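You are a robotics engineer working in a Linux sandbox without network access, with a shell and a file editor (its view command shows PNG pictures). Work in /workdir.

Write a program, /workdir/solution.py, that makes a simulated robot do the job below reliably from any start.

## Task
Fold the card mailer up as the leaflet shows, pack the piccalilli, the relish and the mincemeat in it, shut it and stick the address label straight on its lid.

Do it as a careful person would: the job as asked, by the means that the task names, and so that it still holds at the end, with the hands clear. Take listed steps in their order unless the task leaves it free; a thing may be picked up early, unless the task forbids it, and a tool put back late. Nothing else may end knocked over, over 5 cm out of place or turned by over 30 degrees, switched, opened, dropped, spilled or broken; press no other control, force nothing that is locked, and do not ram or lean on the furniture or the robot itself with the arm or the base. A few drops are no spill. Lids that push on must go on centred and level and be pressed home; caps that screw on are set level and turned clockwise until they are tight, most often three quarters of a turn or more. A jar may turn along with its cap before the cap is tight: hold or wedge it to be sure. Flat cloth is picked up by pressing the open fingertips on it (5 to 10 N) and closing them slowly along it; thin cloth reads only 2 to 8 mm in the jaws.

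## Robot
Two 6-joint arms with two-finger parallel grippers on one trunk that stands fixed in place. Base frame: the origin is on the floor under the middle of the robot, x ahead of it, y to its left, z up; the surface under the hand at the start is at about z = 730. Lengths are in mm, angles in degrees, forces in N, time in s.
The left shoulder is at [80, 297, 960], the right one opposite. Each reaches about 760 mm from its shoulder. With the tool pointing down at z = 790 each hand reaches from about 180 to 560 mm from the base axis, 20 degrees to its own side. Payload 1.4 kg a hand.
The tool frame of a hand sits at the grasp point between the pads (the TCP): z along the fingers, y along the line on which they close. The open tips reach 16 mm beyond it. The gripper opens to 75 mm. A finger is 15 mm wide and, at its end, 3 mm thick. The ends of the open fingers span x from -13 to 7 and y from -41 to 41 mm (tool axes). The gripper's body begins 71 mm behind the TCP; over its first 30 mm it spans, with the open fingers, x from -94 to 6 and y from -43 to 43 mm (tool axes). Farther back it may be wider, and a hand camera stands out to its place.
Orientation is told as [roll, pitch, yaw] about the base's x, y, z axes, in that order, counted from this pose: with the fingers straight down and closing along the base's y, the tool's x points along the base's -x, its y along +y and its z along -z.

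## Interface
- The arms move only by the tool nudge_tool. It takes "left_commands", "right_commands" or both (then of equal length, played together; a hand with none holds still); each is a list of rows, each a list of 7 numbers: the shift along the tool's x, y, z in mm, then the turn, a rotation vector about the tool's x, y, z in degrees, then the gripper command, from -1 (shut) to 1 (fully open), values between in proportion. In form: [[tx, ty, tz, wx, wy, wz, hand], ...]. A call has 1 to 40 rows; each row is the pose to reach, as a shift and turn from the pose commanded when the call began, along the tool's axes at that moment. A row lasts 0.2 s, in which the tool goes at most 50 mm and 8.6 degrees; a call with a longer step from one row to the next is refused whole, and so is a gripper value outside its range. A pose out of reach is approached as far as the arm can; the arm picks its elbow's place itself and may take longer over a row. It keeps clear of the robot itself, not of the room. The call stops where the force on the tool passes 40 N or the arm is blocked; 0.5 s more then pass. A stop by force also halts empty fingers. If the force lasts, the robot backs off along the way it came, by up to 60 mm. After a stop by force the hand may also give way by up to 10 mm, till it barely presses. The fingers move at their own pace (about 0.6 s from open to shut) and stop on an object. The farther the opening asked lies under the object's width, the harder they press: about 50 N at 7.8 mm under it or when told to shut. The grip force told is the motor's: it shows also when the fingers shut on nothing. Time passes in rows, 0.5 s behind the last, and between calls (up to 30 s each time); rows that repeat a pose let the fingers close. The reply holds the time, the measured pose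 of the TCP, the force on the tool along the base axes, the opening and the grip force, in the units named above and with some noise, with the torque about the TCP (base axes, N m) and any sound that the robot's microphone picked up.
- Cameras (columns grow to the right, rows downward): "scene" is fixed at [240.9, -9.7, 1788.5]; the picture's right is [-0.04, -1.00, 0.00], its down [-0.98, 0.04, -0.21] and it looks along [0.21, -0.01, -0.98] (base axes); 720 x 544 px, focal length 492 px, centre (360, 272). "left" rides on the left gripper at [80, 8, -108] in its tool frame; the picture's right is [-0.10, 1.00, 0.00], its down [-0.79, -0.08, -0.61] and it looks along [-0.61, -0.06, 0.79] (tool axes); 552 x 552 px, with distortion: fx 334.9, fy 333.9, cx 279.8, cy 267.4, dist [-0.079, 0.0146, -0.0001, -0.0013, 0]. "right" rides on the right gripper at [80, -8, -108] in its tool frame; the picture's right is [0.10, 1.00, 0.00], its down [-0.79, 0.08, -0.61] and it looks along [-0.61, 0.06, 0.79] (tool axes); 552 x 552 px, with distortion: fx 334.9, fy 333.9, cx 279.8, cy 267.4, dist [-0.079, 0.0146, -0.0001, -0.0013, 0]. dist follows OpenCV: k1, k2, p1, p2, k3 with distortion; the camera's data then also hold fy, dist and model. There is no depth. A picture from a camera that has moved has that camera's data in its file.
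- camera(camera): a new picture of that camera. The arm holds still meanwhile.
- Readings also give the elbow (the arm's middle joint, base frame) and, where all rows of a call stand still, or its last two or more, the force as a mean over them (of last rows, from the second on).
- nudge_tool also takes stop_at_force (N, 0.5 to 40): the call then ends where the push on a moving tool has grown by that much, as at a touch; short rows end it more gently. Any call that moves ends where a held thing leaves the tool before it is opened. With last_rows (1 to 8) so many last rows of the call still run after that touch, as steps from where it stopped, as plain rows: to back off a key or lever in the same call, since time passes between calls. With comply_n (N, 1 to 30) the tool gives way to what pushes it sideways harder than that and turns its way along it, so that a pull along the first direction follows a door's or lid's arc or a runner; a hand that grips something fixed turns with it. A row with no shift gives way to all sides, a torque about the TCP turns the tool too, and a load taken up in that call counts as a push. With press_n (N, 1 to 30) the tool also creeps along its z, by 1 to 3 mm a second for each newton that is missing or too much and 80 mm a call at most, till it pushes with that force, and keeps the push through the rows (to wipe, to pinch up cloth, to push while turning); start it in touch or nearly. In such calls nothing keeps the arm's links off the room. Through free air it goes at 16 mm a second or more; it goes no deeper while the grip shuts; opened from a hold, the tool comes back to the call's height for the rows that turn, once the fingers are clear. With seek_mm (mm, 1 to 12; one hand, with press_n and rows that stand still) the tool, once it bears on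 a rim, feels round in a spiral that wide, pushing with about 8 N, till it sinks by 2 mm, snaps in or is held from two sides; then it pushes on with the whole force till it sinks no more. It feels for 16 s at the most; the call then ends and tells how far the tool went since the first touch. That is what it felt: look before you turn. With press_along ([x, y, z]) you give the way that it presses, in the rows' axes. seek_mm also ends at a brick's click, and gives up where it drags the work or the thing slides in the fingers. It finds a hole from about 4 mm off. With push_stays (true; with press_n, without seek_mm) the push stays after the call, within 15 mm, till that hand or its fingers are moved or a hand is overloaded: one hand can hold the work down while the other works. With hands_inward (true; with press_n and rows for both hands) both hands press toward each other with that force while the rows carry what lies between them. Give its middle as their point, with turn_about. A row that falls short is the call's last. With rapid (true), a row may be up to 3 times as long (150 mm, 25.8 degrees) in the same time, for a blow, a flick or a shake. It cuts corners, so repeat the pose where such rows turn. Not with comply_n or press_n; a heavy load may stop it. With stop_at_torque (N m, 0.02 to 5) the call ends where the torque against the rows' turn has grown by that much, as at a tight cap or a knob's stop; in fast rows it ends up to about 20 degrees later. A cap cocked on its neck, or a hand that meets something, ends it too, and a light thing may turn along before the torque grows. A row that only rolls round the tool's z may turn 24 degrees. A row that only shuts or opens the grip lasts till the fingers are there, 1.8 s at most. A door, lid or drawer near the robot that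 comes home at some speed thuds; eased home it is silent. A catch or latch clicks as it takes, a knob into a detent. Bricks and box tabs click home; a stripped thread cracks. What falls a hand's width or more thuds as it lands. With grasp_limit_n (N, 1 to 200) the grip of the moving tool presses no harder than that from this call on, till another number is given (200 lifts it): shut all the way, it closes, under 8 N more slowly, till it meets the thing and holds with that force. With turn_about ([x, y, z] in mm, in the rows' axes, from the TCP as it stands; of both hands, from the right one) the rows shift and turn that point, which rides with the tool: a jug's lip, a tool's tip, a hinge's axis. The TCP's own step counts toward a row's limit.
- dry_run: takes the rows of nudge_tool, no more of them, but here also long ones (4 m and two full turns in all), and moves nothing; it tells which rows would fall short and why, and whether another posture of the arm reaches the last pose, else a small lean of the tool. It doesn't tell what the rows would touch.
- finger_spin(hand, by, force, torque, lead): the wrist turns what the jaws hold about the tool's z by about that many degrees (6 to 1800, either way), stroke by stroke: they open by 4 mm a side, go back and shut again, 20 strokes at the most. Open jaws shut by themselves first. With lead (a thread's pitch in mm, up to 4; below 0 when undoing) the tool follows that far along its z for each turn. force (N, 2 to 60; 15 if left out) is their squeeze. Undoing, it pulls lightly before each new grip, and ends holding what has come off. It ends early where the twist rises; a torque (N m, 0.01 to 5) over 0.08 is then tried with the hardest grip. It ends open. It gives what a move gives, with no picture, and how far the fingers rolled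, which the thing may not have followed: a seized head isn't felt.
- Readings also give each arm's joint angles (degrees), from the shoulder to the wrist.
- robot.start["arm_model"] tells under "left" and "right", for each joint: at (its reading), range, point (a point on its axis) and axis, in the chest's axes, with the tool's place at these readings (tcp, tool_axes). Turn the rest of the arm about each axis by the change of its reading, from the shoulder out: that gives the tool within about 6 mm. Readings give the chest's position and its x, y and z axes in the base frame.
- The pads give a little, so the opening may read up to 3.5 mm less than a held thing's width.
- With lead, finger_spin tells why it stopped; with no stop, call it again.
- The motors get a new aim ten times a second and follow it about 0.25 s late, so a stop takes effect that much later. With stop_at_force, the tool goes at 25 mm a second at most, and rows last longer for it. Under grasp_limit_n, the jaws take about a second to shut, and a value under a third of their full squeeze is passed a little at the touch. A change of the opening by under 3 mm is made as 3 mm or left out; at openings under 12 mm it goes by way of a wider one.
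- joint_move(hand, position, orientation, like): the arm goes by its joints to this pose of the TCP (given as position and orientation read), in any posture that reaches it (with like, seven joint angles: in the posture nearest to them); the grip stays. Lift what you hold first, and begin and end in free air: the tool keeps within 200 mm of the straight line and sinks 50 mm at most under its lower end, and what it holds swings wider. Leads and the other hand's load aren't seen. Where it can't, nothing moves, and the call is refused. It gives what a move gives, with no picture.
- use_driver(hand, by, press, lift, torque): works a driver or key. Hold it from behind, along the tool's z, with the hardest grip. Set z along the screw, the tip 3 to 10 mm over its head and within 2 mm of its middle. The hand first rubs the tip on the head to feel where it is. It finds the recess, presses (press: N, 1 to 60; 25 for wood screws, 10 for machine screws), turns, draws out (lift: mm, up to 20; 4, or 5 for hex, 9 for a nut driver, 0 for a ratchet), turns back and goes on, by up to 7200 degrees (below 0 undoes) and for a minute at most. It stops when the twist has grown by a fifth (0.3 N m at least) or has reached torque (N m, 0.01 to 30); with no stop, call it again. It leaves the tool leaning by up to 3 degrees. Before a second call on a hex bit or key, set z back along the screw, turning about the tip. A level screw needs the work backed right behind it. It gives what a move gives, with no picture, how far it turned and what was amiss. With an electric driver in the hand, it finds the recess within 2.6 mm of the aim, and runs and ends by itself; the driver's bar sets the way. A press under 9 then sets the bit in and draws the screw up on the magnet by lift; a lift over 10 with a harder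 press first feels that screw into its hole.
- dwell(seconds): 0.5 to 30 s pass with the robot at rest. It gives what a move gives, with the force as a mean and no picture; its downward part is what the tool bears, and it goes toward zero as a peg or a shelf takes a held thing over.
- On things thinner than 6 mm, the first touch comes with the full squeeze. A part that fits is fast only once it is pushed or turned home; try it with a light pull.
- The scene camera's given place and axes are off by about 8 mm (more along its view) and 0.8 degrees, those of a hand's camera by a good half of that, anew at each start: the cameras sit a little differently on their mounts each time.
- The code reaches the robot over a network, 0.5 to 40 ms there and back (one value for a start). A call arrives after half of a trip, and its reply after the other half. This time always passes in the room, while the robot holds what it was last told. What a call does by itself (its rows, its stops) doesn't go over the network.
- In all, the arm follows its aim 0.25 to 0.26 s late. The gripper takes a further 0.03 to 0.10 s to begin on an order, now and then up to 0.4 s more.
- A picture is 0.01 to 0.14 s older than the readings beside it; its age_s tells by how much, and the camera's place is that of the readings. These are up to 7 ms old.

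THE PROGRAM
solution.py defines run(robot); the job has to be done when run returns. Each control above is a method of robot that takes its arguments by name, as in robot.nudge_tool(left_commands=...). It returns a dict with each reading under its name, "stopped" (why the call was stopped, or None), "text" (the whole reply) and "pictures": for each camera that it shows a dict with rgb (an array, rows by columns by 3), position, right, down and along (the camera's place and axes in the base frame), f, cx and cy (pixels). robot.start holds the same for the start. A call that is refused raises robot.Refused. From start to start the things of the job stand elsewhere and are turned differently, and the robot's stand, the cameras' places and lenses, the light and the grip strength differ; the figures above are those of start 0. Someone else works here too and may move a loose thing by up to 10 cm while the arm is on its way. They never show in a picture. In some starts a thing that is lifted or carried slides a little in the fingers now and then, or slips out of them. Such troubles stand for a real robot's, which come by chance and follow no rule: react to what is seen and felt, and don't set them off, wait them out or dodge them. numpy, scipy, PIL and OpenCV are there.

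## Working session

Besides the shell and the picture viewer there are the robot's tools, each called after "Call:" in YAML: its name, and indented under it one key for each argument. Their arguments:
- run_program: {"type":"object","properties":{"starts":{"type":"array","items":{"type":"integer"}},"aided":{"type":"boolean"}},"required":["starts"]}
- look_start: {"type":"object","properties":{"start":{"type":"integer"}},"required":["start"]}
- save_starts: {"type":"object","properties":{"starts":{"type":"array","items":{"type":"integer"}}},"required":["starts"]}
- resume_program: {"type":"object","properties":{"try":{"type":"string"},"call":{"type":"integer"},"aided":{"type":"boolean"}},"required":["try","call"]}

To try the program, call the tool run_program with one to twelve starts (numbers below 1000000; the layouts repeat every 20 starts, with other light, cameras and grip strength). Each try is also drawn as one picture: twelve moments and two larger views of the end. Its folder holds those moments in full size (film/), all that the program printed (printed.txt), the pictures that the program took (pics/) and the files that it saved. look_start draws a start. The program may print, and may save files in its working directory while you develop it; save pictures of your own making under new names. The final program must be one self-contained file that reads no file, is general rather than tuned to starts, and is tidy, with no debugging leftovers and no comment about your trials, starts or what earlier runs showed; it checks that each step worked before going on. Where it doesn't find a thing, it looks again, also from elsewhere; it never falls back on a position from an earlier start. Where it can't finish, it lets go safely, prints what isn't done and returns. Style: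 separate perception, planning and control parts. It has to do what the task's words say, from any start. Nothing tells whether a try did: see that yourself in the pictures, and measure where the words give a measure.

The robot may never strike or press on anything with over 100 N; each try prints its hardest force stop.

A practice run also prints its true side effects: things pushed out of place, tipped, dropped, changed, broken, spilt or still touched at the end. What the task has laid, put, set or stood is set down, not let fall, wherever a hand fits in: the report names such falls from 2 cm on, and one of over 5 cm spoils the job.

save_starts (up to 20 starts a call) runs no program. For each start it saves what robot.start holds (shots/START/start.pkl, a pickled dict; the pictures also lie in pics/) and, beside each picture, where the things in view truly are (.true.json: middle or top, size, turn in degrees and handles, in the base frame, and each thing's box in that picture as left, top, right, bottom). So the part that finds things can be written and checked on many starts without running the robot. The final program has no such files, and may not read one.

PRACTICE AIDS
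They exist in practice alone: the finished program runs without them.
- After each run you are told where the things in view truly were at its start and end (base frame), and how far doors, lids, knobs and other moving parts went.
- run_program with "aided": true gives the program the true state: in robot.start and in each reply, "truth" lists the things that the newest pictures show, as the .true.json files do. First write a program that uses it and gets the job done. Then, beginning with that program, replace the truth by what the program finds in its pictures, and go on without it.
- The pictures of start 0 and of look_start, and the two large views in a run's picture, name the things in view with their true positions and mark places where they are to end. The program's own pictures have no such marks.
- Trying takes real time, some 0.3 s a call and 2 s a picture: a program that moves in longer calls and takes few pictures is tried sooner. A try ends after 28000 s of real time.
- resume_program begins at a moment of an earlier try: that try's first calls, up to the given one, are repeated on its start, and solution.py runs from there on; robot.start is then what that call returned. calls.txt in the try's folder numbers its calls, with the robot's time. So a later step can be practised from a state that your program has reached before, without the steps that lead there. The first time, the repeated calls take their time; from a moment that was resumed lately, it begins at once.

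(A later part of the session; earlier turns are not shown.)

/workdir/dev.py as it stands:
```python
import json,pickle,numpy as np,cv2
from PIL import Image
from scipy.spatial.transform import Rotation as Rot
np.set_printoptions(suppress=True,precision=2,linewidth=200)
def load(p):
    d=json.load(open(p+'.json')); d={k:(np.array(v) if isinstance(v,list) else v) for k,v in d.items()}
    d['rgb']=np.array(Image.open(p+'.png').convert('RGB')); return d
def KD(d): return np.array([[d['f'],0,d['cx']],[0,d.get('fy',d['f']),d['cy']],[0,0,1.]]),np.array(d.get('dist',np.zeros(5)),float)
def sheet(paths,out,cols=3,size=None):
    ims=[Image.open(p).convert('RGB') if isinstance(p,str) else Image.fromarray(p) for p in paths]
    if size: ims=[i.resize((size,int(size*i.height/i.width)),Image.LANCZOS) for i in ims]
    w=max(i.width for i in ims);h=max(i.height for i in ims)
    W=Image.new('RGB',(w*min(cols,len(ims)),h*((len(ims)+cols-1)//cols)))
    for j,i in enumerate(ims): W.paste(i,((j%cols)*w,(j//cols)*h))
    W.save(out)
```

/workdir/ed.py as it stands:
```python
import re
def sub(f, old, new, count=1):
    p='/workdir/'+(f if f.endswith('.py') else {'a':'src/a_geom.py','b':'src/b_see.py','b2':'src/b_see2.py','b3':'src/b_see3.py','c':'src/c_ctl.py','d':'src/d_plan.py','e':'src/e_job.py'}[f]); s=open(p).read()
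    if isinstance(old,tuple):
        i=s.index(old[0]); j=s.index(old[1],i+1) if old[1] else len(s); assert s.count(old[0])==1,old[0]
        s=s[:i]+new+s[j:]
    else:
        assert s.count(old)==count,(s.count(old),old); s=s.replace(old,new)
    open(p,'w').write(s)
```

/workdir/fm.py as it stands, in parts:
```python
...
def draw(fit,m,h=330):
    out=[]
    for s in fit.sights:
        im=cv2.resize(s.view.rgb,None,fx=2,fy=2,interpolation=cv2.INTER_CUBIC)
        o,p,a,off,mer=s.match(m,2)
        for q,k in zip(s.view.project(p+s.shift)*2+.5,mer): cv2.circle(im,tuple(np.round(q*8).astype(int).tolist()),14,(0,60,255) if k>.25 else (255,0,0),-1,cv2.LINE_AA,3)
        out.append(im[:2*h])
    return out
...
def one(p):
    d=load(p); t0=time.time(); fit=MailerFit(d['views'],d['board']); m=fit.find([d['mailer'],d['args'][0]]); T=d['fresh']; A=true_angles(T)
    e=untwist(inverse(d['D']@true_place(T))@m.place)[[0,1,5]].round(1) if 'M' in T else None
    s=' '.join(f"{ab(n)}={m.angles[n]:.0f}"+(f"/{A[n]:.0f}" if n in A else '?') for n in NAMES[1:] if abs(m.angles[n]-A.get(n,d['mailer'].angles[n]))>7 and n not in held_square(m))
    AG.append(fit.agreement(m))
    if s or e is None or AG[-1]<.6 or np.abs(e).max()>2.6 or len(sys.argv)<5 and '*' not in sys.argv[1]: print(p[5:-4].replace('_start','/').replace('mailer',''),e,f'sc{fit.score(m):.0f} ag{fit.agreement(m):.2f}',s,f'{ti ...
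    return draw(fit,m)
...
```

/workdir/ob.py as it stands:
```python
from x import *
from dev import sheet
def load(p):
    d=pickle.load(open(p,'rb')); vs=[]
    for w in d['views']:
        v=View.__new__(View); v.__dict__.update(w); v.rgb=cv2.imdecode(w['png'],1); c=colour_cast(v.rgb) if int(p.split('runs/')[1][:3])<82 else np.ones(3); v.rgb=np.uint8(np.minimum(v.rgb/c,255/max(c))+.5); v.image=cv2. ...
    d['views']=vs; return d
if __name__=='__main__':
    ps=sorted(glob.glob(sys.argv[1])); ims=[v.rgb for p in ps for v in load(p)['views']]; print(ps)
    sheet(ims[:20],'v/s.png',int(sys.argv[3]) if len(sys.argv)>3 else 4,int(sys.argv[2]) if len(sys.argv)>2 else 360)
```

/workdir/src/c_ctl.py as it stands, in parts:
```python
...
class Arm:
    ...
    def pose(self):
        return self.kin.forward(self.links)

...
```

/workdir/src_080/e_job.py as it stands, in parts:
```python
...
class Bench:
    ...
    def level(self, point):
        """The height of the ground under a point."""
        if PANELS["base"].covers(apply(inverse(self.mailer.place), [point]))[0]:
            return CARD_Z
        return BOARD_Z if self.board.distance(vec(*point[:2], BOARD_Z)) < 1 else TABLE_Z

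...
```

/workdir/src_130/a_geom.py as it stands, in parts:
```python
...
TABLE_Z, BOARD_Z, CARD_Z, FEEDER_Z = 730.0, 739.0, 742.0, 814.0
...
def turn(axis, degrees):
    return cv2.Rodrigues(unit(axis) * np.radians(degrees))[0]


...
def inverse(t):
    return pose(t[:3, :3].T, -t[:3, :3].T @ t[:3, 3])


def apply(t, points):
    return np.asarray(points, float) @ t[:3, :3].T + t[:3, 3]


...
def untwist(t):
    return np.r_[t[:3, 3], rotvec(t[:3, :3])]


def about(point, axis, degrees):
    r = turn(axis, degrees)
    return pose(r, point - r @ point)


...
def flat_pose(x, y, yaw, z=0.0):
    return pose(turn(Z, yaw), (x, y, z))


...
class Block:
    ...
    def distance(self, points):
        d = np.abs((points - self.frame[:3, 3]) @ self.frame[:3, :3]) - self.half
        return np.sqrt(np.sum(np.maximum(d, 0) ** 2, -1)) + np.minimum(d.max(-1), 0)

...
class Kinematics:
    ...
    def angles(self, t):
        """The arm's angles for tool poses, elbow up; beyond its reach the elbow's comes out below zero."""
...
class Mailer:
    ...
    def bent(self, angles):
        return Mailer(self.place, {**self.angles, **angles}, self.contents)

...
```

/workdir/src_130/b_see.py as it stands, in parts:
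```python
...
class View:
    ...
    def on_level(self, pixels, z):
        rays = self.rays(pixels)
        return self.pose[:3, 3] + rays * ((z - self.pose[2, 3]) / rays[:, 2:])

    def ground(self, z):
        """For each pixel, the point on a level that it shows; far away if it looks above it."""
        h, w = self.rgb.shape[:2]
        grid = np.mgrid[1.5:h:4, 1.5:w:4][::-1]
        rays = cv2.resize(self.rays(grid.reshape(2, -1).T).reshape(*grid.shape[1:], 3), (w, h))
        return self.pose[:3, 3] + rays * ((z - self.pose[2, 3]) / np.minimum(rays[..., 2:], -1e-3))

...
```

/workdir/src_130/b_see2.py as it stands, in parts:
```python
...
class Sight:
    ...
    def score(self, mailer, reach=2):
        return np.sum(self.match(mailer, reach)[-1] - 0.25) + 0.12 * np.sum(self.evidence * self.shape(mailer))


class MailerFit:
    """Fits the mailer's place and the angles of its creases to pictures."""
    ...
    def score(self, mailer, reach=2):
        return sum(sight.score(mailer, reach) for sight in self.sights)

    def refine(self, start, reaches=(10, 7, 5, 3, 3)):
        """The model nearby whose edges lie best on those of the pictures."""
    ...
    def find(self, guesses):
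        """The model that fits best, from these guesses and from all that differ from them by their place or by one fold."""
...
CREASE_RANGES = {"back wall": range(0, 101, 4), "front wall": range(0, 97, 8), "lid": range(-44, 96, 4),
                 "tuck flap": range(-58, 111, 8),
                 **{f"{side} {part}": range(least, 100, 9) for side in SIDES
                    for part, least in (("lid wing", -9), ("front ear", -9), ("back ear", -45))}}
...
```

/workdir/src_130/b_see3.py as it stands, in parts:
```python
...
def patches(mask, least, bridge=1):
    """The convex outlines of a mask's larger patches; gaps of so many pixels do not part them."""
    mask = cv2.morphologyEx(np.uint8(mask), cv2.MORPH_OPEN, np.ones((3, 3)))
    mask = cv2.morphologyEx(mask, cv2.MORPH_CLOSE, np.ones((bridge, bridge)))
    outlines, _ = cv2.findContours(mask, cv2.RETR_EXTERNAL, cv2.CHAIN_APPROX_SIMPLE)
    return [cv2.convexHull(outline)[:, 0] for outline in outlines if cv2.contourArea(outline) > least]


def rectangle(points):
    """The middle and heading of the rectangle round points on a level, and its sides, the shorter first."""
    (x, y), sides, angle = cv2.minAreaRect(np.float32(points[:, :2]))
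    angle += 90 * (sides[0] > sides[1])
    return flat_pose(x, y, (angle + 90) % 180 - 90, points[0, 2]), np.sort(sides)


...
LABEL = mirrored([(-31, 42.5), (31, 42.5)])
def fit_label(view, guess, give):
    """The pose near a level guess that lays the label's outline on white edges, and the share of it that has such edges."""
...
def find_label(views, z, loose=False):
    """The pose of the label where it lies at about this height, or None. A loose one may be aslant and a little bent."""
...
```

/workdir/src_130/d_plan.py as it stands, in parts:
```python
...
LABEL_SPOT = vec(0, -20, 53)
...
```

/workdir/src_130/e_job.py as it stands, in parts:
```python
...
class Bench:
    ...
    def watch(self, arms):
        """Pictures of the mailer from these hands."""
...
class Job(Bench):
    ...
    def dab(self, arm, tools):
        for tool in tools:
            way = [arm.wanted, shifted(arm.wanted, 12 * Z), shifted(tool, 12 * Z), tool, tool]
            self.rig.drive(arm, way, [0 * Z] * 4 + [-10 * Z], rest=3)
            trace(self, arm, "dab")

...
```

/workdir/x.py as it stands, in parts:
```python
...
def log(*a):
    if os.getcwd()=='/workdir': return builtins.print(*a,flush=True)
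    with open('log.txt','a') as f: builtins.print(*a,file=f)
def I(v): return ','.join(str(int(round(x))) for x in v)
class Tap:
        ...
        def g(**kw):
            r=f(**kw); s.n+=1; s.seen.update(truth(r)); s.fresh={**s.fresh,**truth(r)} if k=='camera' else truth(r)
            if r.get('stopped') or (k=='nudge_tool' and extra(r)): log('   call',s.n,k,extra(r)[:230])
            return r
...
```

```bash
cd /workdir && sed -n 1,226p src/b_see2.py; cat fm.py
```

```text
# ----------------------------------------------------------------------
# Seeing how the mailer lies and how far it is folded
# ----------------------------------------------------------------------

NAMES = list(PANELS)


def hangs_on(name, other):
    return name is not None and (name == other or hangs_on(PANELS[name].parent, other))


def panel_edges():
    """Points along all cuts and creases: their panels, places, directions, outward directions, and which are creases."""
    found = []
    for index, (name, panel) in enumerate(PANELS.items()):
        points, tangents = along_outline(panel.outline, 5.0, 5.0)
        outward = tangents[:, ::-1] * (1, -1)
        outward *= np.where(panel.covers(points + 0.3 * outward), -1, 1)[:, None]

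        def on_crease(child):
            return (np.abs((points - child.hinge[:2]) @ child.outward[:2]) < 1) & child.covers(points + child.outward[:2])

        free = ~np.any([on_crease(child) & (child.parent == name) for child in PANELS.values()], 0)
        found.append([part[free] for part in (np.full(len(points), index), lift(points, -THICK / 2), lift(tangents),
                                              lift(outward), on_crease(panel) & (index > 0))])
    return [np.concatenate(part) for part in zip(*found)]


def panel_chart():
    cells = np.mgrid[-260:260, -260:260].reshape(2, -1).T + 0.5
    return np.max([(index + 1) * panel.covers(cells) for index, panel in enumerate(PANELS.values())], 0).reshape(520, 520) - 1


class Sight:
    """A picture of the mailer, ready to be compared with a model of it."""

    EDGES, CHART = panel_edges(), panel_chart()
    PARENTS = np.array([NAMES.index(panel.parent or "base") for panel in PANELS.values()])

    def __init__(self, view, board):
        self.view, self.shift = view, np.zeros(3)
        logs = np.log(view.image + 10)
        warmth, redness = logs[..., 0] - logs[..., 2], logs[..., 0] - logs[..., 1]
        ground = view.ground(BOARD_Z)
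        over_board = board.distance(ground) < 1
        sample = over_board & is_card(view.image)
        least = 0.55 * np.percentile(warmth[sample], 15) if sample.any() else 0.2
        burnt = view.image[..., 1] > max(view.rgb.max(), 225) - 8
        brown = np.where(burnt, warmth > 0.025, (warmth > least) & (redness > 0) & (redness < 0.65 * warmth))
        green = is_green(view.image) & (redness < -0.15)
        pale = (warmth < least) & (view.image.min(2) > 150) & ~brown & ~(burnt & over_board)
        self.layers = np.dstack([logs, np.float32(brown) - np.float32(green | pale)])
        evidence = np.float32(brown & over_board) - np.float32(green | pale)
        self.evidence = cv2.resize(evidence, None, fx=1 / 3, fy=1 / 3, interpolation=cv2.INTER_AREA)

    def shape(self, mailer):
        shape = np.zeros(np.array(self.view.rgb.shape[:2]) // 3, np.uint8)
        corners = [apply(mailer.frames[name], lift(panel.outline, -THICK / 2)) for name, panel in PANELS.items()]
        pixels = (self.view.project(np.vstack(corners) + self.shift) - 1) / 3
        for part in np.split(pixels, np.cumsum([len(c) for c in corners])[:-1]):
            if part.min() > -3000:
                cv2.fillPoly(shape, [np.round(part * 16).astype(np.int32)], 1, shift=4)
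        return shape

    def depths(self, frames, eye, points):
        """How far along the line of sight to each point, as a share of it, each panel is met."""
        starts = np.einsum("kj,kji->ki", eye - frames[:, :3, 3], frames[:, :3, :3])
        rays = (points - eye) @ frames[:, :3, :3]
        share = -(starts[:, 2:] + THICK / 2) / np.where(rays[..., 2] == 0, 1e-9, rays[..., 2])
        cells = np.clip(starts[:, None, :2] + share[..., None] * rays[..., :2] + 260, 0, 519).astype(int)
        met = self.CHART[cells[..., 0], cells[..., 1]] == np.arange(len(frames))[:, None]
        return np.where(met & (share > 0), share, np.inf)

    def edges(self, mailer):
        """The model's edges in view: their panels, points, directions along and across, and which have card behind them."""
        frames, eye = np.array(list(mailer.frames.values())), self.view.pose[:3, 3] - self.shift
        owner, *flat, crease = self.EDGES
        points, along, outward = (np.einsum("nij,nj->ni", frames[owner, :3, :3], v) for v in flat)
        points += frames[owner, :3, 3]
        normal, beside, rays = frames[owner, :3, 2], frames[self.PARENTS[owner], :3, 2], points - eye
        outward = np.where(crease[:, None], outward - normal - beside, outward)
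        across = np.cross(rays, along)
        across *= (np.sign(np.sum(across * outward, 1)) / np.linalg.norm(across, axis=1))[:, None]
        bulge = np.where(crease, np.minimum(np.sum(across * outward, 1), 1), np.abs(np.sum(across * normal, 1)))
        points += across * (bulge * THICK / 2)[:, None]
        ridge = (np.sum(normal * beside, 1) < 0.8) & (np.maximum(np.sum(rays * normal, 1), np.sum(rays * beside, 1)) > 0)
        met = self.depths(frames, eye, points + across).min(0)
        seen = (ridge | ~crease) & (met > 1.012)
        return owner[seen], points[seen], along[seen], across[seen], np.isfinite(met[seen])

    def match(self, mailer, reach):
        """The model's edges, with how far off the picture's edge lies at each and how well it agrees."""
        owner, points, along, across, backed = self.edges(mailer)
        pixels, ahead, aside = self.view.project(np.array([points, points + along, points + across]) + self.shift)
        ahead, aside = ahead - pixels, aside - pixels
        scale = np.maximum(np.linalg.norm(aside, axis=1), 1e-3)
        steps = np.arange(-reach - 3, reach + 4)
        lines = pixels[:, None] + steps[:, None] * (aside / scale[:, None])[:, None]
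        layers = sum(self.view.sample(lines + by * ahead[:, None], self.layers) for by in (-2.3, 0, 2.3)) / 3
        rise = np.linalg.norm(layers[:, 2:, :3] - layers[:, :-2, :3], axis=2)
        a, b, c = rise[:, 1:-3], rise[:, 2:-2], rise[:, 3:-1]
        inner, outer = layers[:, :-6, 3], layers[:, 6:, 3]
        fitting = np.where(backed[:, None], 0.6 * (outer > 0.3), np.interp(outer, (-1, 0, 1), (1, 0.6, 0.6)))
        merit = np.clip(b / 0.2 - 0.15, 0, 1) * ((b >= a) & (b > c) & (inner > 0.3)) * fitting
        merit *= 1 - 0.5 * (steps[3:-3] / reach) ** 2
        rows, at = np.arange(len(points)), merit.argmax(1)
        a, b, c = a[rows, at], b[rows, at], c[rows, at]
        off = (at - reach + np.clip(0.5 * (a - c) / np.minimum(a - 2 * b + c, -1e-6), -0.5, 0.5)) / scale
        known = self.view.inside(pixels, 4) & (np.abs(layers[:, reach:reach + 7, 3]).max(1) > 0.5)
        return [part[known] for part in (owner, points, across, off, merit[rows, at])]

    def score(self, mailer, reach=2):
        return np.sum(self.match(mailer, reach)[-1] - 0.25) + 0.12 * np.sum(self.evidence * self.shape(mailer))


class MailerFit:
    """Fits the mailer's place and the angles of its creases to pictures."""

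    MOVES = np.array([[hangs_on(name, other) for other in NAMES[1:]] for name in NAMES])

    def __init__(self, views, board):
        self.sights = [Sight(view, board) for view in views]

    def score(self, mailer, reach=2):
        return sum(sight.score(mailer, reach) for sight in self.sights)

    def refine(self, start, reaches=(10, 7, 5, 3, 3)):
        """The model nearby whose edges lie best on those of the pictures."""
        spread = np.r_[12, 12, 4, np.full(len(NAMES) - 1, 5.0), np.full(3 * len(self.sights), 0.7)]
        mailer, x = start, np.zeros(len(spread))
        x[len(NAMES) + 2:] = np.ravel([sight.shift for sight in self.sights])
        for reach in reaches:
            pivots = np.array([mailer.place[:3, 3]] + [mailer.point(name, *PANELS[name].hinge) for name in NAMES[1:]])
            axes = np.radians([Z] + [mailer.direction(name, PANELS[name].axis) for name in NAMES[1:]])
            parts = []
            for index, sight in enumerate(self.sights):
                owner, points, across, off, merit = sight.match(mailer, reach)
                turning = np.einsum("nkj,nj->nk", np.cross(axes, points[:, None] - pivots), across)
                turning[:, 1:] *= self.MOVES[owner]
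                parts.append((np.c_[across[:, :2], turning, np.kron(np.eye(len(self.sights))[index], across)], off, merit))
            slopes, off, merit = (np.concatenate(part) for part in zip(*parts))
            step = np.zeros(len(x))
            for width in np.geomspace(reach, reach / 4, 4):
                weight = 0.2 * merit / (1 + ((off - slopes @ step) / width) ** 2) ** 2
                step = np.linalg.solve(slopes.T * weight @ slopes + np.diag(spread ** -2),
                                       slopes.T * weight @ off - x / spread ** 2)
            x += step
            mailer = Mailer(shifted(start.place @ flat_pose(0, 0, x[2]), (*x[:2], 0)),
                            {name: start.angles[name] + more for name, more in zip(NAMES[1:], x[3:])}, start.contents)
            for sight, shift in zip(self.sights, x[len(NAMES) + 2:].reshape(-1, 3)):
                sight.shift = shift.copy()
        return mailer

    def best(self, mailer, rivals, count=2, lead=2):
        """The mailer, or one of its rivals if that fits better by this lead."""
        shifts, top = [sight.shift for sight in self.sights], self.score(mailer) + lead
        for rival in sorted(rivals, key=lambda rival: -self.score(rival, 4))[:count]:
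            rival = self.refine(rival)
            if self.score(rival) > top:
                mailer, shifts, top = rival, [sight.shift for sight in self.sights], self.score(rival)
            for sight, shift in zip(self.sights, shifts):
                sight.shift = shift
        return mailer

    def displaced(self, mailer):
        """For each turn, the place up to a hand's length away at which the mailer would cover most card and least board."""
        cloud = mailer.cloud()[::8] - mailer.place[:3, 3]
        spots = mailer.place[:3, 3] + lift(np.mgrid[-132:133:12, -132:133:12].reshape(2, -1).T)
        found = []
        for yaw in range(-64, 65, 8):
            points = spots[:, None] + cloud @ turn(Z, yaw).T
            votes = sum(sight.view.sample((sight.view.project(points) - 1) / 3, sight.evidence) for sight in self.sights)
            found.append(mailer.moved(pose(turn(Z, yaw) @ mailer.place[:3, :3], spots[votes.sum(1).argmax()])))
        return found

    def agreement(self, mailer):
        """The share of the model's edges that the pictures have too."""
        return np.mean(np.concatenate([sight.match(mailer, 2)[-1] > 0.2 for sight in self.sights] + [np.zeros(5)]))

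    def find(self, guesses):
        """The model that fits best, from these guesses and from all that differ from them by their place or by one fold."""
        likeliest = squared(guesses[0])
        mailer = self.best(self.refine(likeliest), guesses[1:])
        for guess in (likeliest, *guesses[1:]):
            mailer = self.best(mailer, self.displaced(guess), 3)
        mailer = self.best(mailer, [likeliest.moved(shifted(mailer.place, 9 * heading(h))) for h in range(0, 360, 90)], 4)
        for side in SIDES:
            mailer = self.best(mailer, [mailer.bent(side_angles(side, *roll)) for roll in SIDE_SHAPES], 1)
        if likeliest.angles["tuck flap"] > 30:
            mailer = self.best(mailer, [likeliest.moved(mailer.place).bent({"lid": lid, "tuck flap": 135 - lid / 2})
                                        for lid in range(54, 91, 6)], 3)
        for name, angles in CREASE_RANGES.items():
            if name not in held_square(mailer):
                untouched = all(abs(guess.angles[name] - mailer.angles[name]) < 6 for guess in guesses)
                mailer = self.best(mailer, [mailer.bent({name: angle}) for angle in angles], 1, 6 if untouched else 2)
        return squared(self.refine(squared(mailer), (3, 3)))


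SIDE_SHAPES = [(outer, roll) for outer in range(0, 71, 10) for roll in range(0, 2 * outer + 21, 20)] + [(90, 180)]
CREASE_RANGES = {"back wall": range(0, 101, 4), "front wall": range(0, 97, 8), "lid": range(-44, 96, 4),
                 "tuck flap": range(-58, 111, 8),
                 **{f"{side} {part}": range(least, 100, 9) for side in SIDES
                    for part, least in (("lid wing", -9), ("front ear", -9), ("back ear", -45))}}


def side_angles(side, outer, roll):
    return {side + " outer wall": outer, side + " wall top": roll / 2, side + " inner wall": roll / 2}


def is_locked(mailer, side):
    """A side wall stays upright only if it is locked."""
    return mailer.angles[side + " outer wall"] > 78


def held_square(mailer):
    parts = ("outer wall", "wall top", "inner wall", "front ear", "back ear")
    names = [f"{side} {part}" for side in SIDES if is_locked(mailer, side) for part in parts]
    return names and names + ["front wall", "back wall"]


def squared(mailer):
    """The mailer with all that its locked side walls hold at right angles, and the lid's slope kept."""
    angles = dict.fromkeys(held_square(mailer), 90.0)
    return mailer.bent({**angles, "lid": mailer.angles["lid"] + mailer.angles["back wall"] - 90} if angles else {})
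from ob import *
def draw(fit,m,h=330):
    out=[]
    for s in fit.sights:
        im=cv2.resize(s.view.rgb,None,fx=2,fy=2,interpolation=cv2.INTER_CUBIC)
        o,p,a,off,mer=s.match(m,2)
        for q,k in zip(s.view.project(p+s.shift)*2+.5,mer): cv2.circle(im,tuple(np.round(q*8).astype(int).tolist()),14,(0,60,255) if k>.25 else (255,0,0),-1,cv2.LINE_AA,3)
        out.append(im[:2*h])
    return out
AG=[]
def one(p):
    d=load(p); t0=time.time(); fit=MailerFit(d['views'],d['board']); m=fit.find([d['mailer'],d['args'][0]]); T=d['fresh']; A=true_angles(T)
    e=untwist(inverse(d['D']@true_place(T))@m.place)[[0,1,5]].round(1) if 'M' in T else None
    s=' '.join(f"{ab(n)}={m.angles[n]:.0f}"+(f"/{A[n]:.0f}" if n in A else '?') for n in NAMES[1:] if abs(m.angles[n]-A.get(n,d['mailer'].angles[n]))>7 and n not in held_square(m))
    AG.append(fit.agreement(m))
    if s or e is None or AG[-1]<.6 or np.abs(e).max()>2.6 or len(sys.argv)<5 and '*' not in sys.argv[1]: print(p[5:-4].replace('_start','/').replace('mailer',''),e,f'sc{fit.score(m):.0f} ag{fit.agreement(m):.2f}',s,f'{time.time()-t0:.1f}s',flush=True)
    return draw(fit,m)
if __name__=='__main__':
    ims=[i for g in sys.argv[1:] for p in sorted(glob.glob(g)) for i in one(p)]
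    print(len(AG),np.percentile(AG,[0,5,25,50,100]).round(2).tolist()); sheet(ims[-6:],'v/s.png',2,800)
```

```bash
cd /workdir && cat > t.py <<'E'
from ob import *
from fm import draw
ims=[]
for p in sorted(glob.glob('runs/132*/mailer*'))[1:]:
    d=load(p); fit=MailerFit(d['views'],d['board']); m=fit.find([d['mailer'],d['args'][0]])
    f=fit.refine(m.bent({'tuck flap':0}))
    print(p[-8:],round(m.angles['tuck flap']),[round(s.score(m),1) for s in fit.sights],round(f.angles['tuck flap']),[round(s.score(f),1) for s in fit.sights],[round(fit.score(m.bent({'tuck flap':a}))) for a in range(-20,111,10)])
    if '139' in p: ims=draw(fit,m,280)+[np.uint8(cv2.resize(s.layers[...,3],None,fx=2,fy=2)[:560,:,None]*[1,1,1]*120+128) for s in fit.sights]
cv2.imwrite('v/m.png',cv2.resize(np.vstack([np.hstack(ims[:2]),np.hstack(ims[2:])])[...,::-1],None,fx=.75,fy=.75,interpolation=cv2.INTER_AREA))
E
OMP_NUM_THREADS=1 python t.py | sed 's/np.float64//g'; grep -hE " SEE" runs/1[12]*/log.txt | grep -oE "(tf|lid|[lr]lw)~-?[0-9]+" | wc -l; for d in runs/1[012]*; do [ -f $d/log.txt ] && sed '/STEP fold the tuck/,$d' $d/log.txt | grep -oE "tf[~=]-?[0-9]+" | tr '\n' ' '; done
```

```text
0117.pkl 1 [(818.8), (844.6)] 1 [(818.9), (844.8)] [1645, 1654, 1664, 1661, 1654, 1649, 1645, 1645, 1646, 1647, 1647, 1652, 1633, 1623]
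0139.pkl 96 [(563.9), (728.2)] 1 [(526.8), (736.6)] [1257, 1260, 1265, 1263, 1260, 1262, 1264, 1268, 1275, 1282, 1284, 1291, 1283, 1281]
0153.pkl 95 [(565.1), (730.7)] 0 [(531.3), (737.8)] [1265, 1263, 1268, 1266, 1266, 1268, 1267, 1271, 1278, 1285, 1290, 1296, 1287, 1287]
0155.pkl 95 [(633.5), (723.8)] 1 [(599.8), (728.2)] [1326, 1323, 1327, 1326, 1326, 1328, 1328, 1331, 1338, 1345, 1350, 1356, 1345, 1346]
133
tf=-3 tf=-4 tf=-3 tf=-2 tf=-3 tf=-2 tf=-3 tf=-4 tf=-2 tf=-3 tf=-4 tf=-2 tf=-2 tf=-2 tf=-2 tf=-2 tf=-2 tf=-2 tf=-3 tf=-2 tf=-4 tf=-2 tf=-3 tf=-4 tf=-3 tf=-3 tf=-2 tf=-2 tf=-4 tf=-2 tf=-2 tf=-3 tf=-4 tf=-3 tf=-2 tf=-2 tf=-3 tf=-4 tf=-2 tf=-2 tf=-4 tf=-2 tf=-2 tf=-3 tf=-2 tf~5 tf~5 tf~5 tf=-2 tf=-3 tf=-2 tf=-2 tf=52 tf=57 tf=58 tf=68 tf=79 tf=80 tf=82 tf=104 tf=100 tf=103 tf=105 tf=118 tf=113 tf=110 tf=102 tf=110 tf=92 tf=88 tf~88 tf=88 tf=52 tf=58 tf=59 tf=74 tf=94 tf=109 tf=121 tf=130 tf=132 tf=100 tf=95 tf=90 tf=88 tf=88 tf=88 tf=52 tf=60 tf=65 tf=83 tf=96 tf=109 tf=110 tf=112 tf=114 tf=109 tf=103 tf=99 tf=89 tf=88 tf=88 tf=88 tf=-5 tf=-3 tf=-4 tf=-2 tf=-2 tf=-2 tf=-2 tf=-2 tf=-2 tf=-2 tf=-4 tf=-2 tf=-2 tf=-2 tf=-2 tf=-2 tf=-2 tf=-3 tf=-4 tf=-2 tf=-3 tf=-4 tf=-2 tf=-3 tf=-4 tf=-2 tf=-2 tf~55 tf~56 tf=-3 tf=-2 tf=-2 tf=-4 tf=-2 tf=-2 tf~-3 tf=-3 tf=-4 tf=-2 tf=-3 tf=-4 tf=-2 tf=-4 tf=-2 tf=-3 tf=-4 tf=-2 tf=-2 tf=-2 tf=-2 tf=-3 tf=-4 tf=-3 tf=-2 tf=-2 tf=-2 tf=-3 tf=-2 tf=-2 tf=-4 tf=-2 tf~-5 tf=-2 tf=-4 tf=-2 tf=-2 tf=-4 tf=-2 tf=-2 tf=-4 tf=-2 tf=-3 tf=-4 tf=-2 tf=-2 tf=-2 tf=-2 tf=-2 tf=-2 tf=-3 tf=-4 tf=-3 tf=-2 tf=-2 tf=-3 tf=-2 tf=-2 tf=-4 tf=-2 tf=-2 tf=-4 tf=-4 tf=-3 tf=-2 tf=-2 tf=-4 tf=-2 tf=-2 tf=-2 tf=-4 tf=-2 tf=-3 tf=-4 tf=-3 tf=-2 tf=-2 tf=-2 tf=-2 tf=-2 tf=-2 tf=-2 tf=-4 tf=-2 tf=79 tf=76 tf=72 tf=71 tf=70 tf=69 tf=69 tf=69 tf=69 tf=79 tf=76 tf=72 tf=71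 tf=68 tf=68 tf=48 tf=63 tf=63 tf=49 tf=63 tf=63 tf=64 tf=82 tf=80 tf=94 tf=100 tf=112 tf=79 tf=78 tf=78 tf=83 tf=88 tf=106 tf=116 tf=117 tf=120 tf=121 tf=119 tf=114 tf=102 tf=90 tf=88 tf=88 tf~101 tf=88 tf=-2 tf=-4 tf=-2 tf=-2 tf=-2 tf=-2 tf=-2 tf=-2 tf=-5 tf=-2 tf=-4 tf=-2 tf=-3 tf=-2 tf=-2 tf=-4 tf=-2 tf=-3 tf=-4 tf=-3 tf=-2 tf=-3 tf=-2 tf~87 tf~-4 tf=-2 tf=-4 tf=-2 tf=-2 tf~-4 tf~70 tf=3 tf=-3 tf=-41 tf=-68 tf=-83 tf=-91 tf=-92 tf=-54 tf~101 tf=-54 tf=-53 tf=-53 tf~47 tf=-52 tf=-50 tf~42 tf=-50 tf=-49 tf=-49 tf~51 tf=-54 tf=-52 tf=-48 tf~63 tf=-48 tf=-54 tf~70 tf=-54 tf=-2 tf=-4 tf=-3 tf=-2 tf=-2 tf=-2 tf=-2 tf=-2 tf=-2 tf=-2 tf=-3 tf=-4 tf=-3 tf=-2 tf=-4 tf=-2 tf=-2 tf=-3 tf=-2 tf=-2 tf=-4 tf=-3 tf=-2 tf=-2 tf=-2 tf=-2 tf=-4 tf=-2 tf=-2 tf=-3 tf=-2 tf=-3 tf=-4 tf=-2 tf=-2 tf=-2 tf=-2 tf=-2 tf=-2 tf=-3 tf=-2 tf=-2 tf=88 tf=88 tf=88 tf=88 tf~102 tf=88 tf=-3 tf=-4 tf=-3 tf~3 tf~3 tf~3 tf~3 tf~3 tf=-2 tf=-4 tf=-2 tf=-2 tf=-2 tf=-3 tf=-2 tf=-4 tf=-2 tf~4 tf=-2 tf=-4 tf=-2 tf=-2 tf=-2 tf=-2 tf=-2 tf=-2 tf=-2 tf=-3 tf=-4 tf=-3 tf=-2 tf=-4 tf=-2 tf=-2 tf~92 tf~-58 tf=-2 tf=-5 tf=-23 tf=-10 tf=-10 tf=-10 tf=-10 tf=-10 tf=-10 tf=-10 tf=-10 tf=-10 tf=-10 tf=-10 tf=-10 tf=-10 tf=-10 tf=-10 tf=-10 tf=-9 tf=-6 tf=-7 tf=-7 tf=-7 tf=-3 tf=-4 tf=-3 tf=-2 tf=-2 tf=-2 tf=-2 tf=-2 tf~-6 tf=-2 tf~-6 tf=-3 tf=-2 tf=-2 tf=-2 tf=-2 tf=-2 tf=-2 tf=-3 tf=-4 tf=-3 tf=-2 tf=-2 tf=-10 tf=-10 tf=-10 
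```

View /workdir/v/m.png

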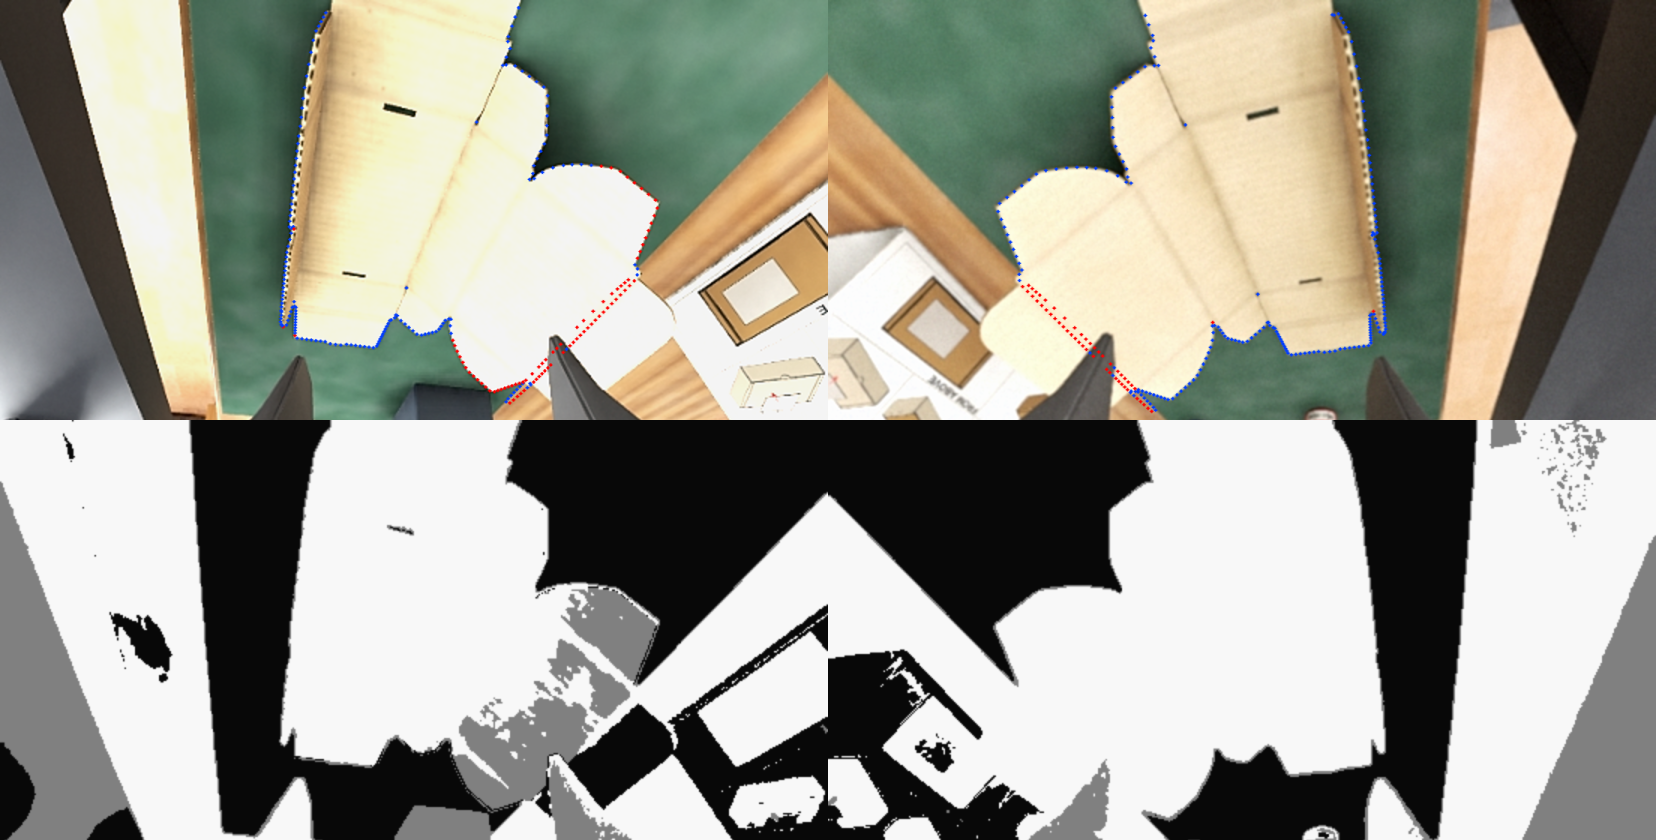

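```bash
cd /workdir && cat > t.py <<'E'
from ed import sub
sub('b2','''        pale = (warmth < least) & (view.image.min(2) > 150) & ~brown & ~(burnt & over_board)
        self.layers = np.dstack([logs, np.float32(brown) - np.float32(green | pale)])
''','''        card_glares = np.sum(burnt & over_board & (warmth < 0.06)) > 700
        glare = burnt & (over_board | card_glares)
        pale = (warmth < least) & (view.image.min(2) > 150) & ~brown & ~glare
        if card_glares:
            rim = cv2.dilate(np.uint8(glare), np.ones((5, 5))) > 0
            brown, pale = brown | over_board & (glare | rim & pale), pale & ~rim
        self.layers = np.dstack([logs, np.float32(brown) - np.float32(green | pale)])
''')
sub('b2','''        if likeliest.angles["tuck flap"] > 30:
''','''        ranges = dict(CREASE_RANGES)
        if likeliest.angles["tuck flap"] > 30:
            ranges["tuck flap"] = range(-58, 111, 8)
''')
sub('b2','for name, angles in CREASE_RANGES.items():','for name, angles in ranges.items():')
sub('b2','''                 "tuck flap": range(-58, 111, 8),
''','''                 "tuck flap": range(-58, 23, 8),
''')
E
python t.py; cat > t2.py <<'E'
from ob import *
import fm
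sys.argv=['x','*']
hit=[]
for p in sorted(glob.glob('runs/*/mailer*.pkl')):
    if int(p[5:8])<100: continue
    d=load(p); n=[]
    for v in d['views']:
        l=np.log(v.image+10); w=l[...,0]-l[...,2]
        b=(v.image[...,1]>max(v.rgb.max(),225)-8)&(w<.06)
        n.append(int(np.sum(b&(d['board'].distance(v.ground(BOARD_Z))<1))) if b.sum()>700 else 0)
    if max(n)>700: hit.append((p,n))
print(len(hit),[(p[5:8]+p[14:17]+':'+p[-7:-4],max(n)) for p,n in hit])
pickle.dump(hit,open('v/hit.pkl','wb'))
E
time OMP_NUM_THREADS=1 python t2.py
```

```text
113 [('102305:660', 3035), ('102306:554', 2792), ('102307:574', 3628), ('102311:502', 2191), ('102311:673', 1845), ('102315:771', 1612), ('102317:670', 2942), ('102318:677', 2552), ('102319:685', 2762), ('102320:582', 3158), ('109316:625', 1424), ('109316:651', 1074), ('109321:627', 2552), ('109322:639', 2531), ('109324:452', 1174), ('109324:608', 2637), ('109328:186', 735), ('109328:232', 1339), ('109328:588', 2773), ('109329:600', 1658), ('109333:584', 1799), ('109334:689', 3131), ('109340:601', 3197), ('112350:632', 2287), ('112351:230', 2678), ('112351:334', 818), ('112351:584', 3317), ('112352:620', 2447), ('112354:637', 3030), ('112355:411', 3789), ('112355:476', 1725), ('112355:590', 4167), ('112357:413', 783), ('112357:457', 1249), ('112357:613', 1943), ('112359:667', 1935), ('115360:618', 1725), ('115361:681', 2361), ('115362:637', 2513), ('115363:619', 2501), ('115364:120', 4335), ('115364:140', 10739), ('115364:168', 5756), ('115364:182', 1685), ('115364:236', 785), ('115364:359', 5172), ('115364:394', 3885), ('115364:487', 4521), ('115364:522', 10432), ('115364:524', 802), ('115364:558', 2523), ('115364:587', 1189), ('115367:627', 2332), ('115368:660', 2658), ('115369:616', 2978), ('115373:624', 1992), ('115378:639',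 2586), ('116340:625', 2979), ('116364:120', 4227), ('116364:141', 3916), ('116364:230', 928), ('116364:254', 2506), ('116364:317', 4415), ('116364:357', 734), ('116364:414', 950), ('116364:444', 4836), ('116364:473', 3427), ('116364:503', 8555), ('116364:538', 10236), ('116364:546', 1249), ('116364:657', 3541), ('119340:631', 3597), ('123411:614', 2031), ('123416:128', 1824), ('123417:330', 8819), ('123417:633', 3674), ('125416:244', 1123), ('128420:669', 2475), ('128429:669', 2018), ('128431:681', 3114), ('128434:711', 2342), ('128435:100', 16106), ('128435:119', 21276), ('128435:142', 9088), ('128435:156', 13488), ('128435:189', 1496), ('128435:207', 11700), ('128435:233', 3123), ('128435:252', 11218), ('128435:277', 9196), ('128435:293', 12864), ('128435:310', 1683), ('128435:350', 1722), ('128435:368', 12997), ('128435:403', 10464), ('128435:433', 16549), ('128435:462', 5836), ('128435:480', 15520), ('128435:503', 15480), ('128435:537', 16757), ('128435:545', 1310), ('128435:572', 8134), ('128435:609', 5961), ('128435:702', 3200), ('128436:669', 3071), ('128437:291', 735), ('128437:362', 4610), ('128437:670', 3124), ('128438:671', 3343), ('129435:493', 9907), ('132449:139', 12273), ('132449:153', 11489), ('132449:155', 8981)]
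real	1m41.345s
user	1m31.683s
sys	0m2.229s
```

```bash
cd /workdir && cat > t.py <<'E'
from ob import *
data=pickle.load(open('v/loose.pkl','rb'))
def near_edge(v,m):
    white=v.image.min(2); out=[]
    for share in (0.95,.85,.72,.55):
        for patch in patches((white>share*white.max())&(white>.75*v.image.max(2)),400,5):
            P=apply(inverse(m),v.on_level(patch,CARD_Z+53.5)); g,s=rectangle(P)
            if np.linalg.norm(g[:2,3])<70 and 50<s[0]<75 and 70<s[1]<135:
                best=None
                for roll in (-5,-14):
                    g2,s2=rectangle(v.on_level(patch,CARD_Z+61))
                    l,seen=fit_label(v,g2@pose(turn(Z,.45*roll)@turn(X,roll)),2)
                    out.append((seen,untwist(inverse(m)@l)))
    return max(out,key=lambda o:o[0]) if out else (0,np.zeros(6))
R=[]
for n,v,m,fin in data:
    l=find_label([v],CARD_Z+61,loose=True); old=None if l is None else round(float(untwist(inverse(m)@l)[5]),1)
    seen,x=near_edge(v,m); R.append([*x,fin])
    print(n,f'fin {fin:.1f} old {old} new {x[5]:.1f} z{x[2]:.0f} rp {I(x[3:5])} {seen:.2f}',end=' | ' if len(R)%2 else '\n')
R=np.array(R); A=np.c_[R[:,3:6],np.ones(len(R))]; c=np.linalg.lstsq(A,R[:,6],rcond=None)[0]; print('\n',c.round(2),np.std(A@c-R[:,6]).round(2),np.mean(R[:,6]-R[:,5]).round(2),np.std(R[:,6]-R[:,5]).round(2))
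E
OMP_NUM_THREADS=1 python t.py
```

```text
340 fin -0.4 old -1.3 new -1.3 z56 rp -5,3 0.74 | 411 fin 1.8 old -1.2 new -1.2 z61 rp -5,4 0.76
417 fin 4.6 old 0.4 new 0.4 z58 rp -10,-2 0.73 | 420 fin -0.4 old -0.4 new -0.2 z61 rp -6,5 0.73
429 fin -0.1 old -0.5 new -0.3 z57 rp -6,3 0.73 | 431 fin 1.6 old 0.2 new 0.2 z61 rp -7,6 0.74
434 fin 0.9 old 0.4 new 0.5 z61 rp -7,9 0.78 | 435 fin 2.3 old None new 2.2 z64 rp -15,-3 0.81
436 fin -0.7 old -2.1 new -2.1 z61 rp -7,7 0.76 | 437 fin 2.1 old 0.9 new 0.9 z61 rp -7,9 0.75
438 fin -1.5 old -2.5 new -2.4 z60 rp -6,3 0.75 | 401 fin 1.5 old -2.3 new -2.3 z59 rp -9,4 0.79
402 fin 2.2 old -0.4 new -0.4 z61 rp -8,12 0.76 | 403 fin -0.9 old None new -0.7 z62 rp -13,-4 0.70
404 fin 0.2 old -0.5 new -0.4 z56 rp -9,-2 0.74 | 405 fin 2.3 old -2.0 new -2.1 z58 rp -7,5 0.72
406 fin -1.8 old -1.7 new -1.6 z63 rp -10,3 0.79 | 407 fin 1.6 old -2.7 new -2.7 z56 rp -11,-1 0.71
408 fin 2.0 old 1.6 new 1.6 z61 rp -9,-2 0.74 | 409 fin 2.0 old -1.1 new -1.0 z62 rp -7,8 0.76
410 fin -1.1 old -2.1 new -2.1 z61 rp -10,-2 0.71 | 412 fin 1.6 old -1.8 new -1.8 z61 rp -11,-2 0.71
413 fin 0.7 old 1.6 new 1.6 z57 rp -11,-1 0.74 | 414 fin 2.8 old 0.1 new 0.2 z61 rp -7,5 0.75
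415 fin 4.6 old None new 0.2 z62 rp -16,0 0.79 | 417 fin 12.7 old 0.0 new 0.1 z59 rp -7,11 0.75
418 fin 4.9 old -0.6 new -0.6 z62 rp -7,8 0.76 | 419 fin -3.1 old -1.9 new -1.8 z61 rp -11,-4 0.72
441 fin 0.8 old None new 1.3 z65 rp -13,0 0.79 | 442 fin -0.7 old -2.1 new -2.0 z64 rp -7,7 0.75
443 fin 2.1 old 0.3 new 0.4 z55 rp -5,4 0.74 | 444 fin -0.1 old -0.5 new -0.4 z55 rp -10,-1 0.74
445 fin -0.3 old -0.9 new -1.0 z60 rp -11,-1 0.75 | 446 fin -1.7 old -2.2 new -2.2 z58 rp -11,-2 0.73
447 fin -1.8 old -2.4 new -2.5 z59 rp -11,-1 0.68 | 448 fin 2.0 old 1.1 new 1.2 z64 rp -8,5 0.75
450 fin 1.6 old 1.6 new 1.6 z53 rp -11,-2 0.69 | 452 fin -2.8 old None new 0.0 z0 rp 0,0 0.00
451 fin 1.7 old None new 1.5 z56 rp -11,-4 0.74 | 453 fin 1.6 old 0.8 new 0.9 z58 rp -7,6 0.74
454 fin 0.6 old 0.3 new 0.3 z61 rp -10,5 0.75 | 455 fin 1.9 old 2.4 new 2.3 z60 rp -11,-3 0.76
456 fin 1.2 old 1.1 new 1.2 z59 rp -10,-2 0.73 | 457 fin -0.8 old None new -0.7 z67 rp -15,-1 0.78
458 fin -0.4 old -0.7 new -0.7 z63 rp -8,4 0.76 | 459 fin 6.3 old 0.7 new 6.6 z61 rp -18,-4 0.76
460 fin 1.3 old 1.2 new 1.2 z62 rp -10,2 0.73 | 
 [-0.28  0.36  0.68 -2.03] 1.96 1.34 2.37
```

```bash
cd /workdir && cat > t.py <<'E'
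from ed import sub
sub('b3',('def find_label(',None),'''def white_patches(view, z):
    """The rectangles round a picture's white patches, if they lay on this level."""
    white = view.image.min(2)
    return [rectangle(view.on_level(patch, z)) for share in (0.95, 0.85, 0.78, 0.72, 0.55) for pure in (0.75, 0.88)
            for patch in patches((white > share * white.max()) & (white > pure * view.image.max(2)), 400, 5)]


def find_label(views, z):
    """The pose of the label where it lies flat at about this height, or None."""
    found = []
    for view in views:
        for guess, sides in white_patches(view, z):
            if np.all(np.abs(sides / np.ptp(LABEL, axis=0) - 1) < 0.25):
                label, seen = fit_label(view, guess, 0.05)
                found += [(seen / np.linalg.norm((label - view.pose)[:3, 3]), label)] * int(seen > 0.6)
    return max(found, key=lambda f: f[0])[1] if found else None


def find_loose_label(view, spot):
    """The pose of the label near a spot, or None. Its right end is raised, so from the left it looks longer and turned."""
    fits = [fit_label(view, guess @ pose(turn(Z, -0.45 * slope) @ turn(X, -slope)), 2)
            for guess, sides in white_patches(view, spot[2]) for slope in (5, 14)
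            if np.linalg.norm(guess[:3, 3] - spot) < 70 and np.all(np.abs(sides - (62, 105)) < (16, 40))]
    label, seen = max(fits, key=lambda fit: fit[1], default=(None, 0))
    return label if seen > 0.55 else None
''')
sub('e',('            skew = self.see_loose_label(','    def dab('),'''            skew = self.see_loose_label(self.watch([self.left]), spot + 3 * Z)
            if skew is not None and abs(skew) < 2.6 + 0.3 * attempt:
                return
            laid = about(spot, Z, -(skew or 0)) @ laid

    def see_loose_label(self, views, spot):
        """By how many degrees the label is turned against the mailer; None if it cannot be made out."""
        label = find_loose_label(*views, spot)
        trace_note("skew", None if label is None else untwist(inverse(self.mailer.place) @ label).round(1))
        return None if label is None else untwist(inverse(self.mailer.place) @ label)[5]

''')
E
python t.py; cat > t.py <<'E'
from ob import *
data=pickle.load(open('v/loose.pkl','rb')); t0=time.time(); o=[]
for n,v,m,fin in data:
    if '401'<=n<='419': continue
    l=find_loose_label(v,apply(m,LABEL_SPOT+8*Z)); o.append(f"{n} {fin:.1f}/{None if l is None else round(float(untwist(inverse(m)@l)[5]),1)}")
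print(' | '.join(o),time.time()-t0); E=[]; t0=time.time()
for p in sorted(glob.glob('runs/1[12]*/label*.pkl')):
    d=load(p); l=find_label(d['views'],FEEDER_Z); t=d['seen']['address label']
    if t['centre'][2]<805: continue
    if l is None: print(p,None); continue
    E.append(untwist(inverse(d['D']@flat_pose(*t['centre'][:2],t['yaw']+90,t['centre'][2]))@l))
print(len(E),np.abs(E).max(0).round(1),time.time()-t0)
E
cat > t2.py <<'E'
from ob import *
import fm
sys.argv=['x','*']
for p,n in pickle.load(open('v/hit.pkl','rb')):
    if int(p[5:8])>=115 and (int(p[-7:-4])<612 or int(p[5:8])>=123): fm.one(p)
print(len(fm.AG),np.percentile(fm.AG,[0,5,25,50,100]).round(2).tolist())
E
export OMP_NUM_THREADS=1; (python t2.py > v/t2.out 2>&1 & python t.py; wait); cat v/t2.out
```

```text
340 -0.4/-1.3 | 420 -0.4/-0.2 | 429 -0.1/-0.3 | 431 1.6/0.3 | 434 0.9/0.5 | 435 2.3/2.2 | 436 -0.7/-2.1 | 437 2.1/0.9 | 438 -1.5/-2.4 | 441 0.8/1.3 | 442 -0.7/-2.0 | 443 2.1/0.4 | 444 -0.1/-0.4 | 445 -0.3/-1.0 | 446 -1.7/-2.2 | 447 -1.8/-2.5 | 448 2.0/1.1 | 450 1.6/1.5 | 452 -2.8/None | 451 1.7/1.5 | 453 1.6/0.8 | 454 0.6/0.3 | 455 1.9/2.3 | 456 1.2/1.2 | 457 -0.8/-0.7 | 458 -0.4/-0.7 | 459 6.3/6.7 | 460 1.3/1.2 10.470952033996582
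69 [3.8 2.6 3.5 0.  0.  0.7] 41.20307397842407
115/364/0182 [-0.8  0.9 -0.2] sc1348 ag0.87 tf=95? 2.3s
128/429/0669 [ 0.5  0.7 -0.4] sc694 ag0.92 rlw=66/93 1.8s
128/431/0681 [-0.6 -0.9 -0.1] sc774 ag0.90 lid=84/92 1.8s
128/434/0711 [-0.6 -0.7  0.4] sc721 ag0.93 lid=84/92 1.8s
128/435/0142 [-0.5  0.3 -0.2] sc1482 ag0.95 tf=-1? 2.1s
128/435/0156 [-0.9 -0.2 -0. ] sc1517 ag0.90 tf=-0? 2.1s
132/449/0153 [-1.2 -0.1 -0.2] sc1430 ag0.91 tf=-0? 2.4s
132/449/0155 [-0.5 -1.2 -0.5] sc1420 ag0.90 tf=-0? 2.2s
65 [0.82, 0.89, 0.91, 0.92, 0.97]
```

```bash
cd /workdir && cat > t.py <<'E'
from ob import *
from fm import draw
data=pickle.load(open('v/loose.pkl','rb'))
for n,v,m,fin in data:
    if n=='452':
        s=apply(m,LABEL_SPOT+8*Z); print([(I(g[:3,3]-s),I(x)) for g,x in white_patches(v,s[2]) if np.linalg.norm(g[:3,3]-s)<100],v.image.min(2).max(),v.image[165:175:3,275:285:3].round().tolist(),v.image[140,280])
d=load(glob.glob('runs/115*364/mailer0182.pkl')[0]); fit=MailerFit(d['views'],d['board']); m=fit.find([d['mailer'],d['args'][0]]); f=fit.refine(m.bent({'tuck flap':0}))
print(d['mailer'].angles['tuck flap'],[round(s.score(m)) for s in fit.sights],[round(s.score(f)) for s in fit.sights])
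ims=draw(fit,m,280)+[np.uint8(cv2.resize(s.layers[...,3],None,fx=2,fy=2)[:560,:,None]*[1,1,1]*120+128) for s in fit.sights]
cv2.imwrite('v/m.png',cv2.resize(np.vstack([np.hstack(ims[:2]),np.hstack(ims[2:])])[...,::-1],None,fx=.55,fy=.55,interpolation=cv2.INTER_AREA))
E
OMP_NUM_THREADS=1 python t.py
```

```text
[('72,-4,0', '61,110'), ('72,-4,0', '61,110'), ('72,-4,0', '62,113'), ('72,-4,0', '62,113'), ('72,-4,0', '62,113'), ('-24,-4,0', '13,126'), ('72,-4,0', '62,114'), ('72,-4,0', '65,118'), ('-84,38,0', '135,251'), ('72,-4,0', '62,114')] 245.27388 [[[234.0, 244.0, 245.0], [231.0, 242.0, 244.0], [232.0, 245.0, 246.0], [231.0, 243.0, 245.0]], [[237.0, 246.0, 246.0], [233.0, 245.0, 246.0], [231.0, 243.0, 246.0], [219.0, 230.0, 233.0]], [[233.0, 245.0, 246.0], [233.0, 245.0, 246.0], [232.0, 244.0, 245.0], [199.0, 209.0, 212.0]], [[231.0, 244.0, 246.0], [231.0, 244.0, 245.0], [232.0, 244.0, 246.0], [231.0, 243.0, 244.0]]] [194.13 179.84 137.88]
87.18534804709483 [670, 679] [670, 683]
```

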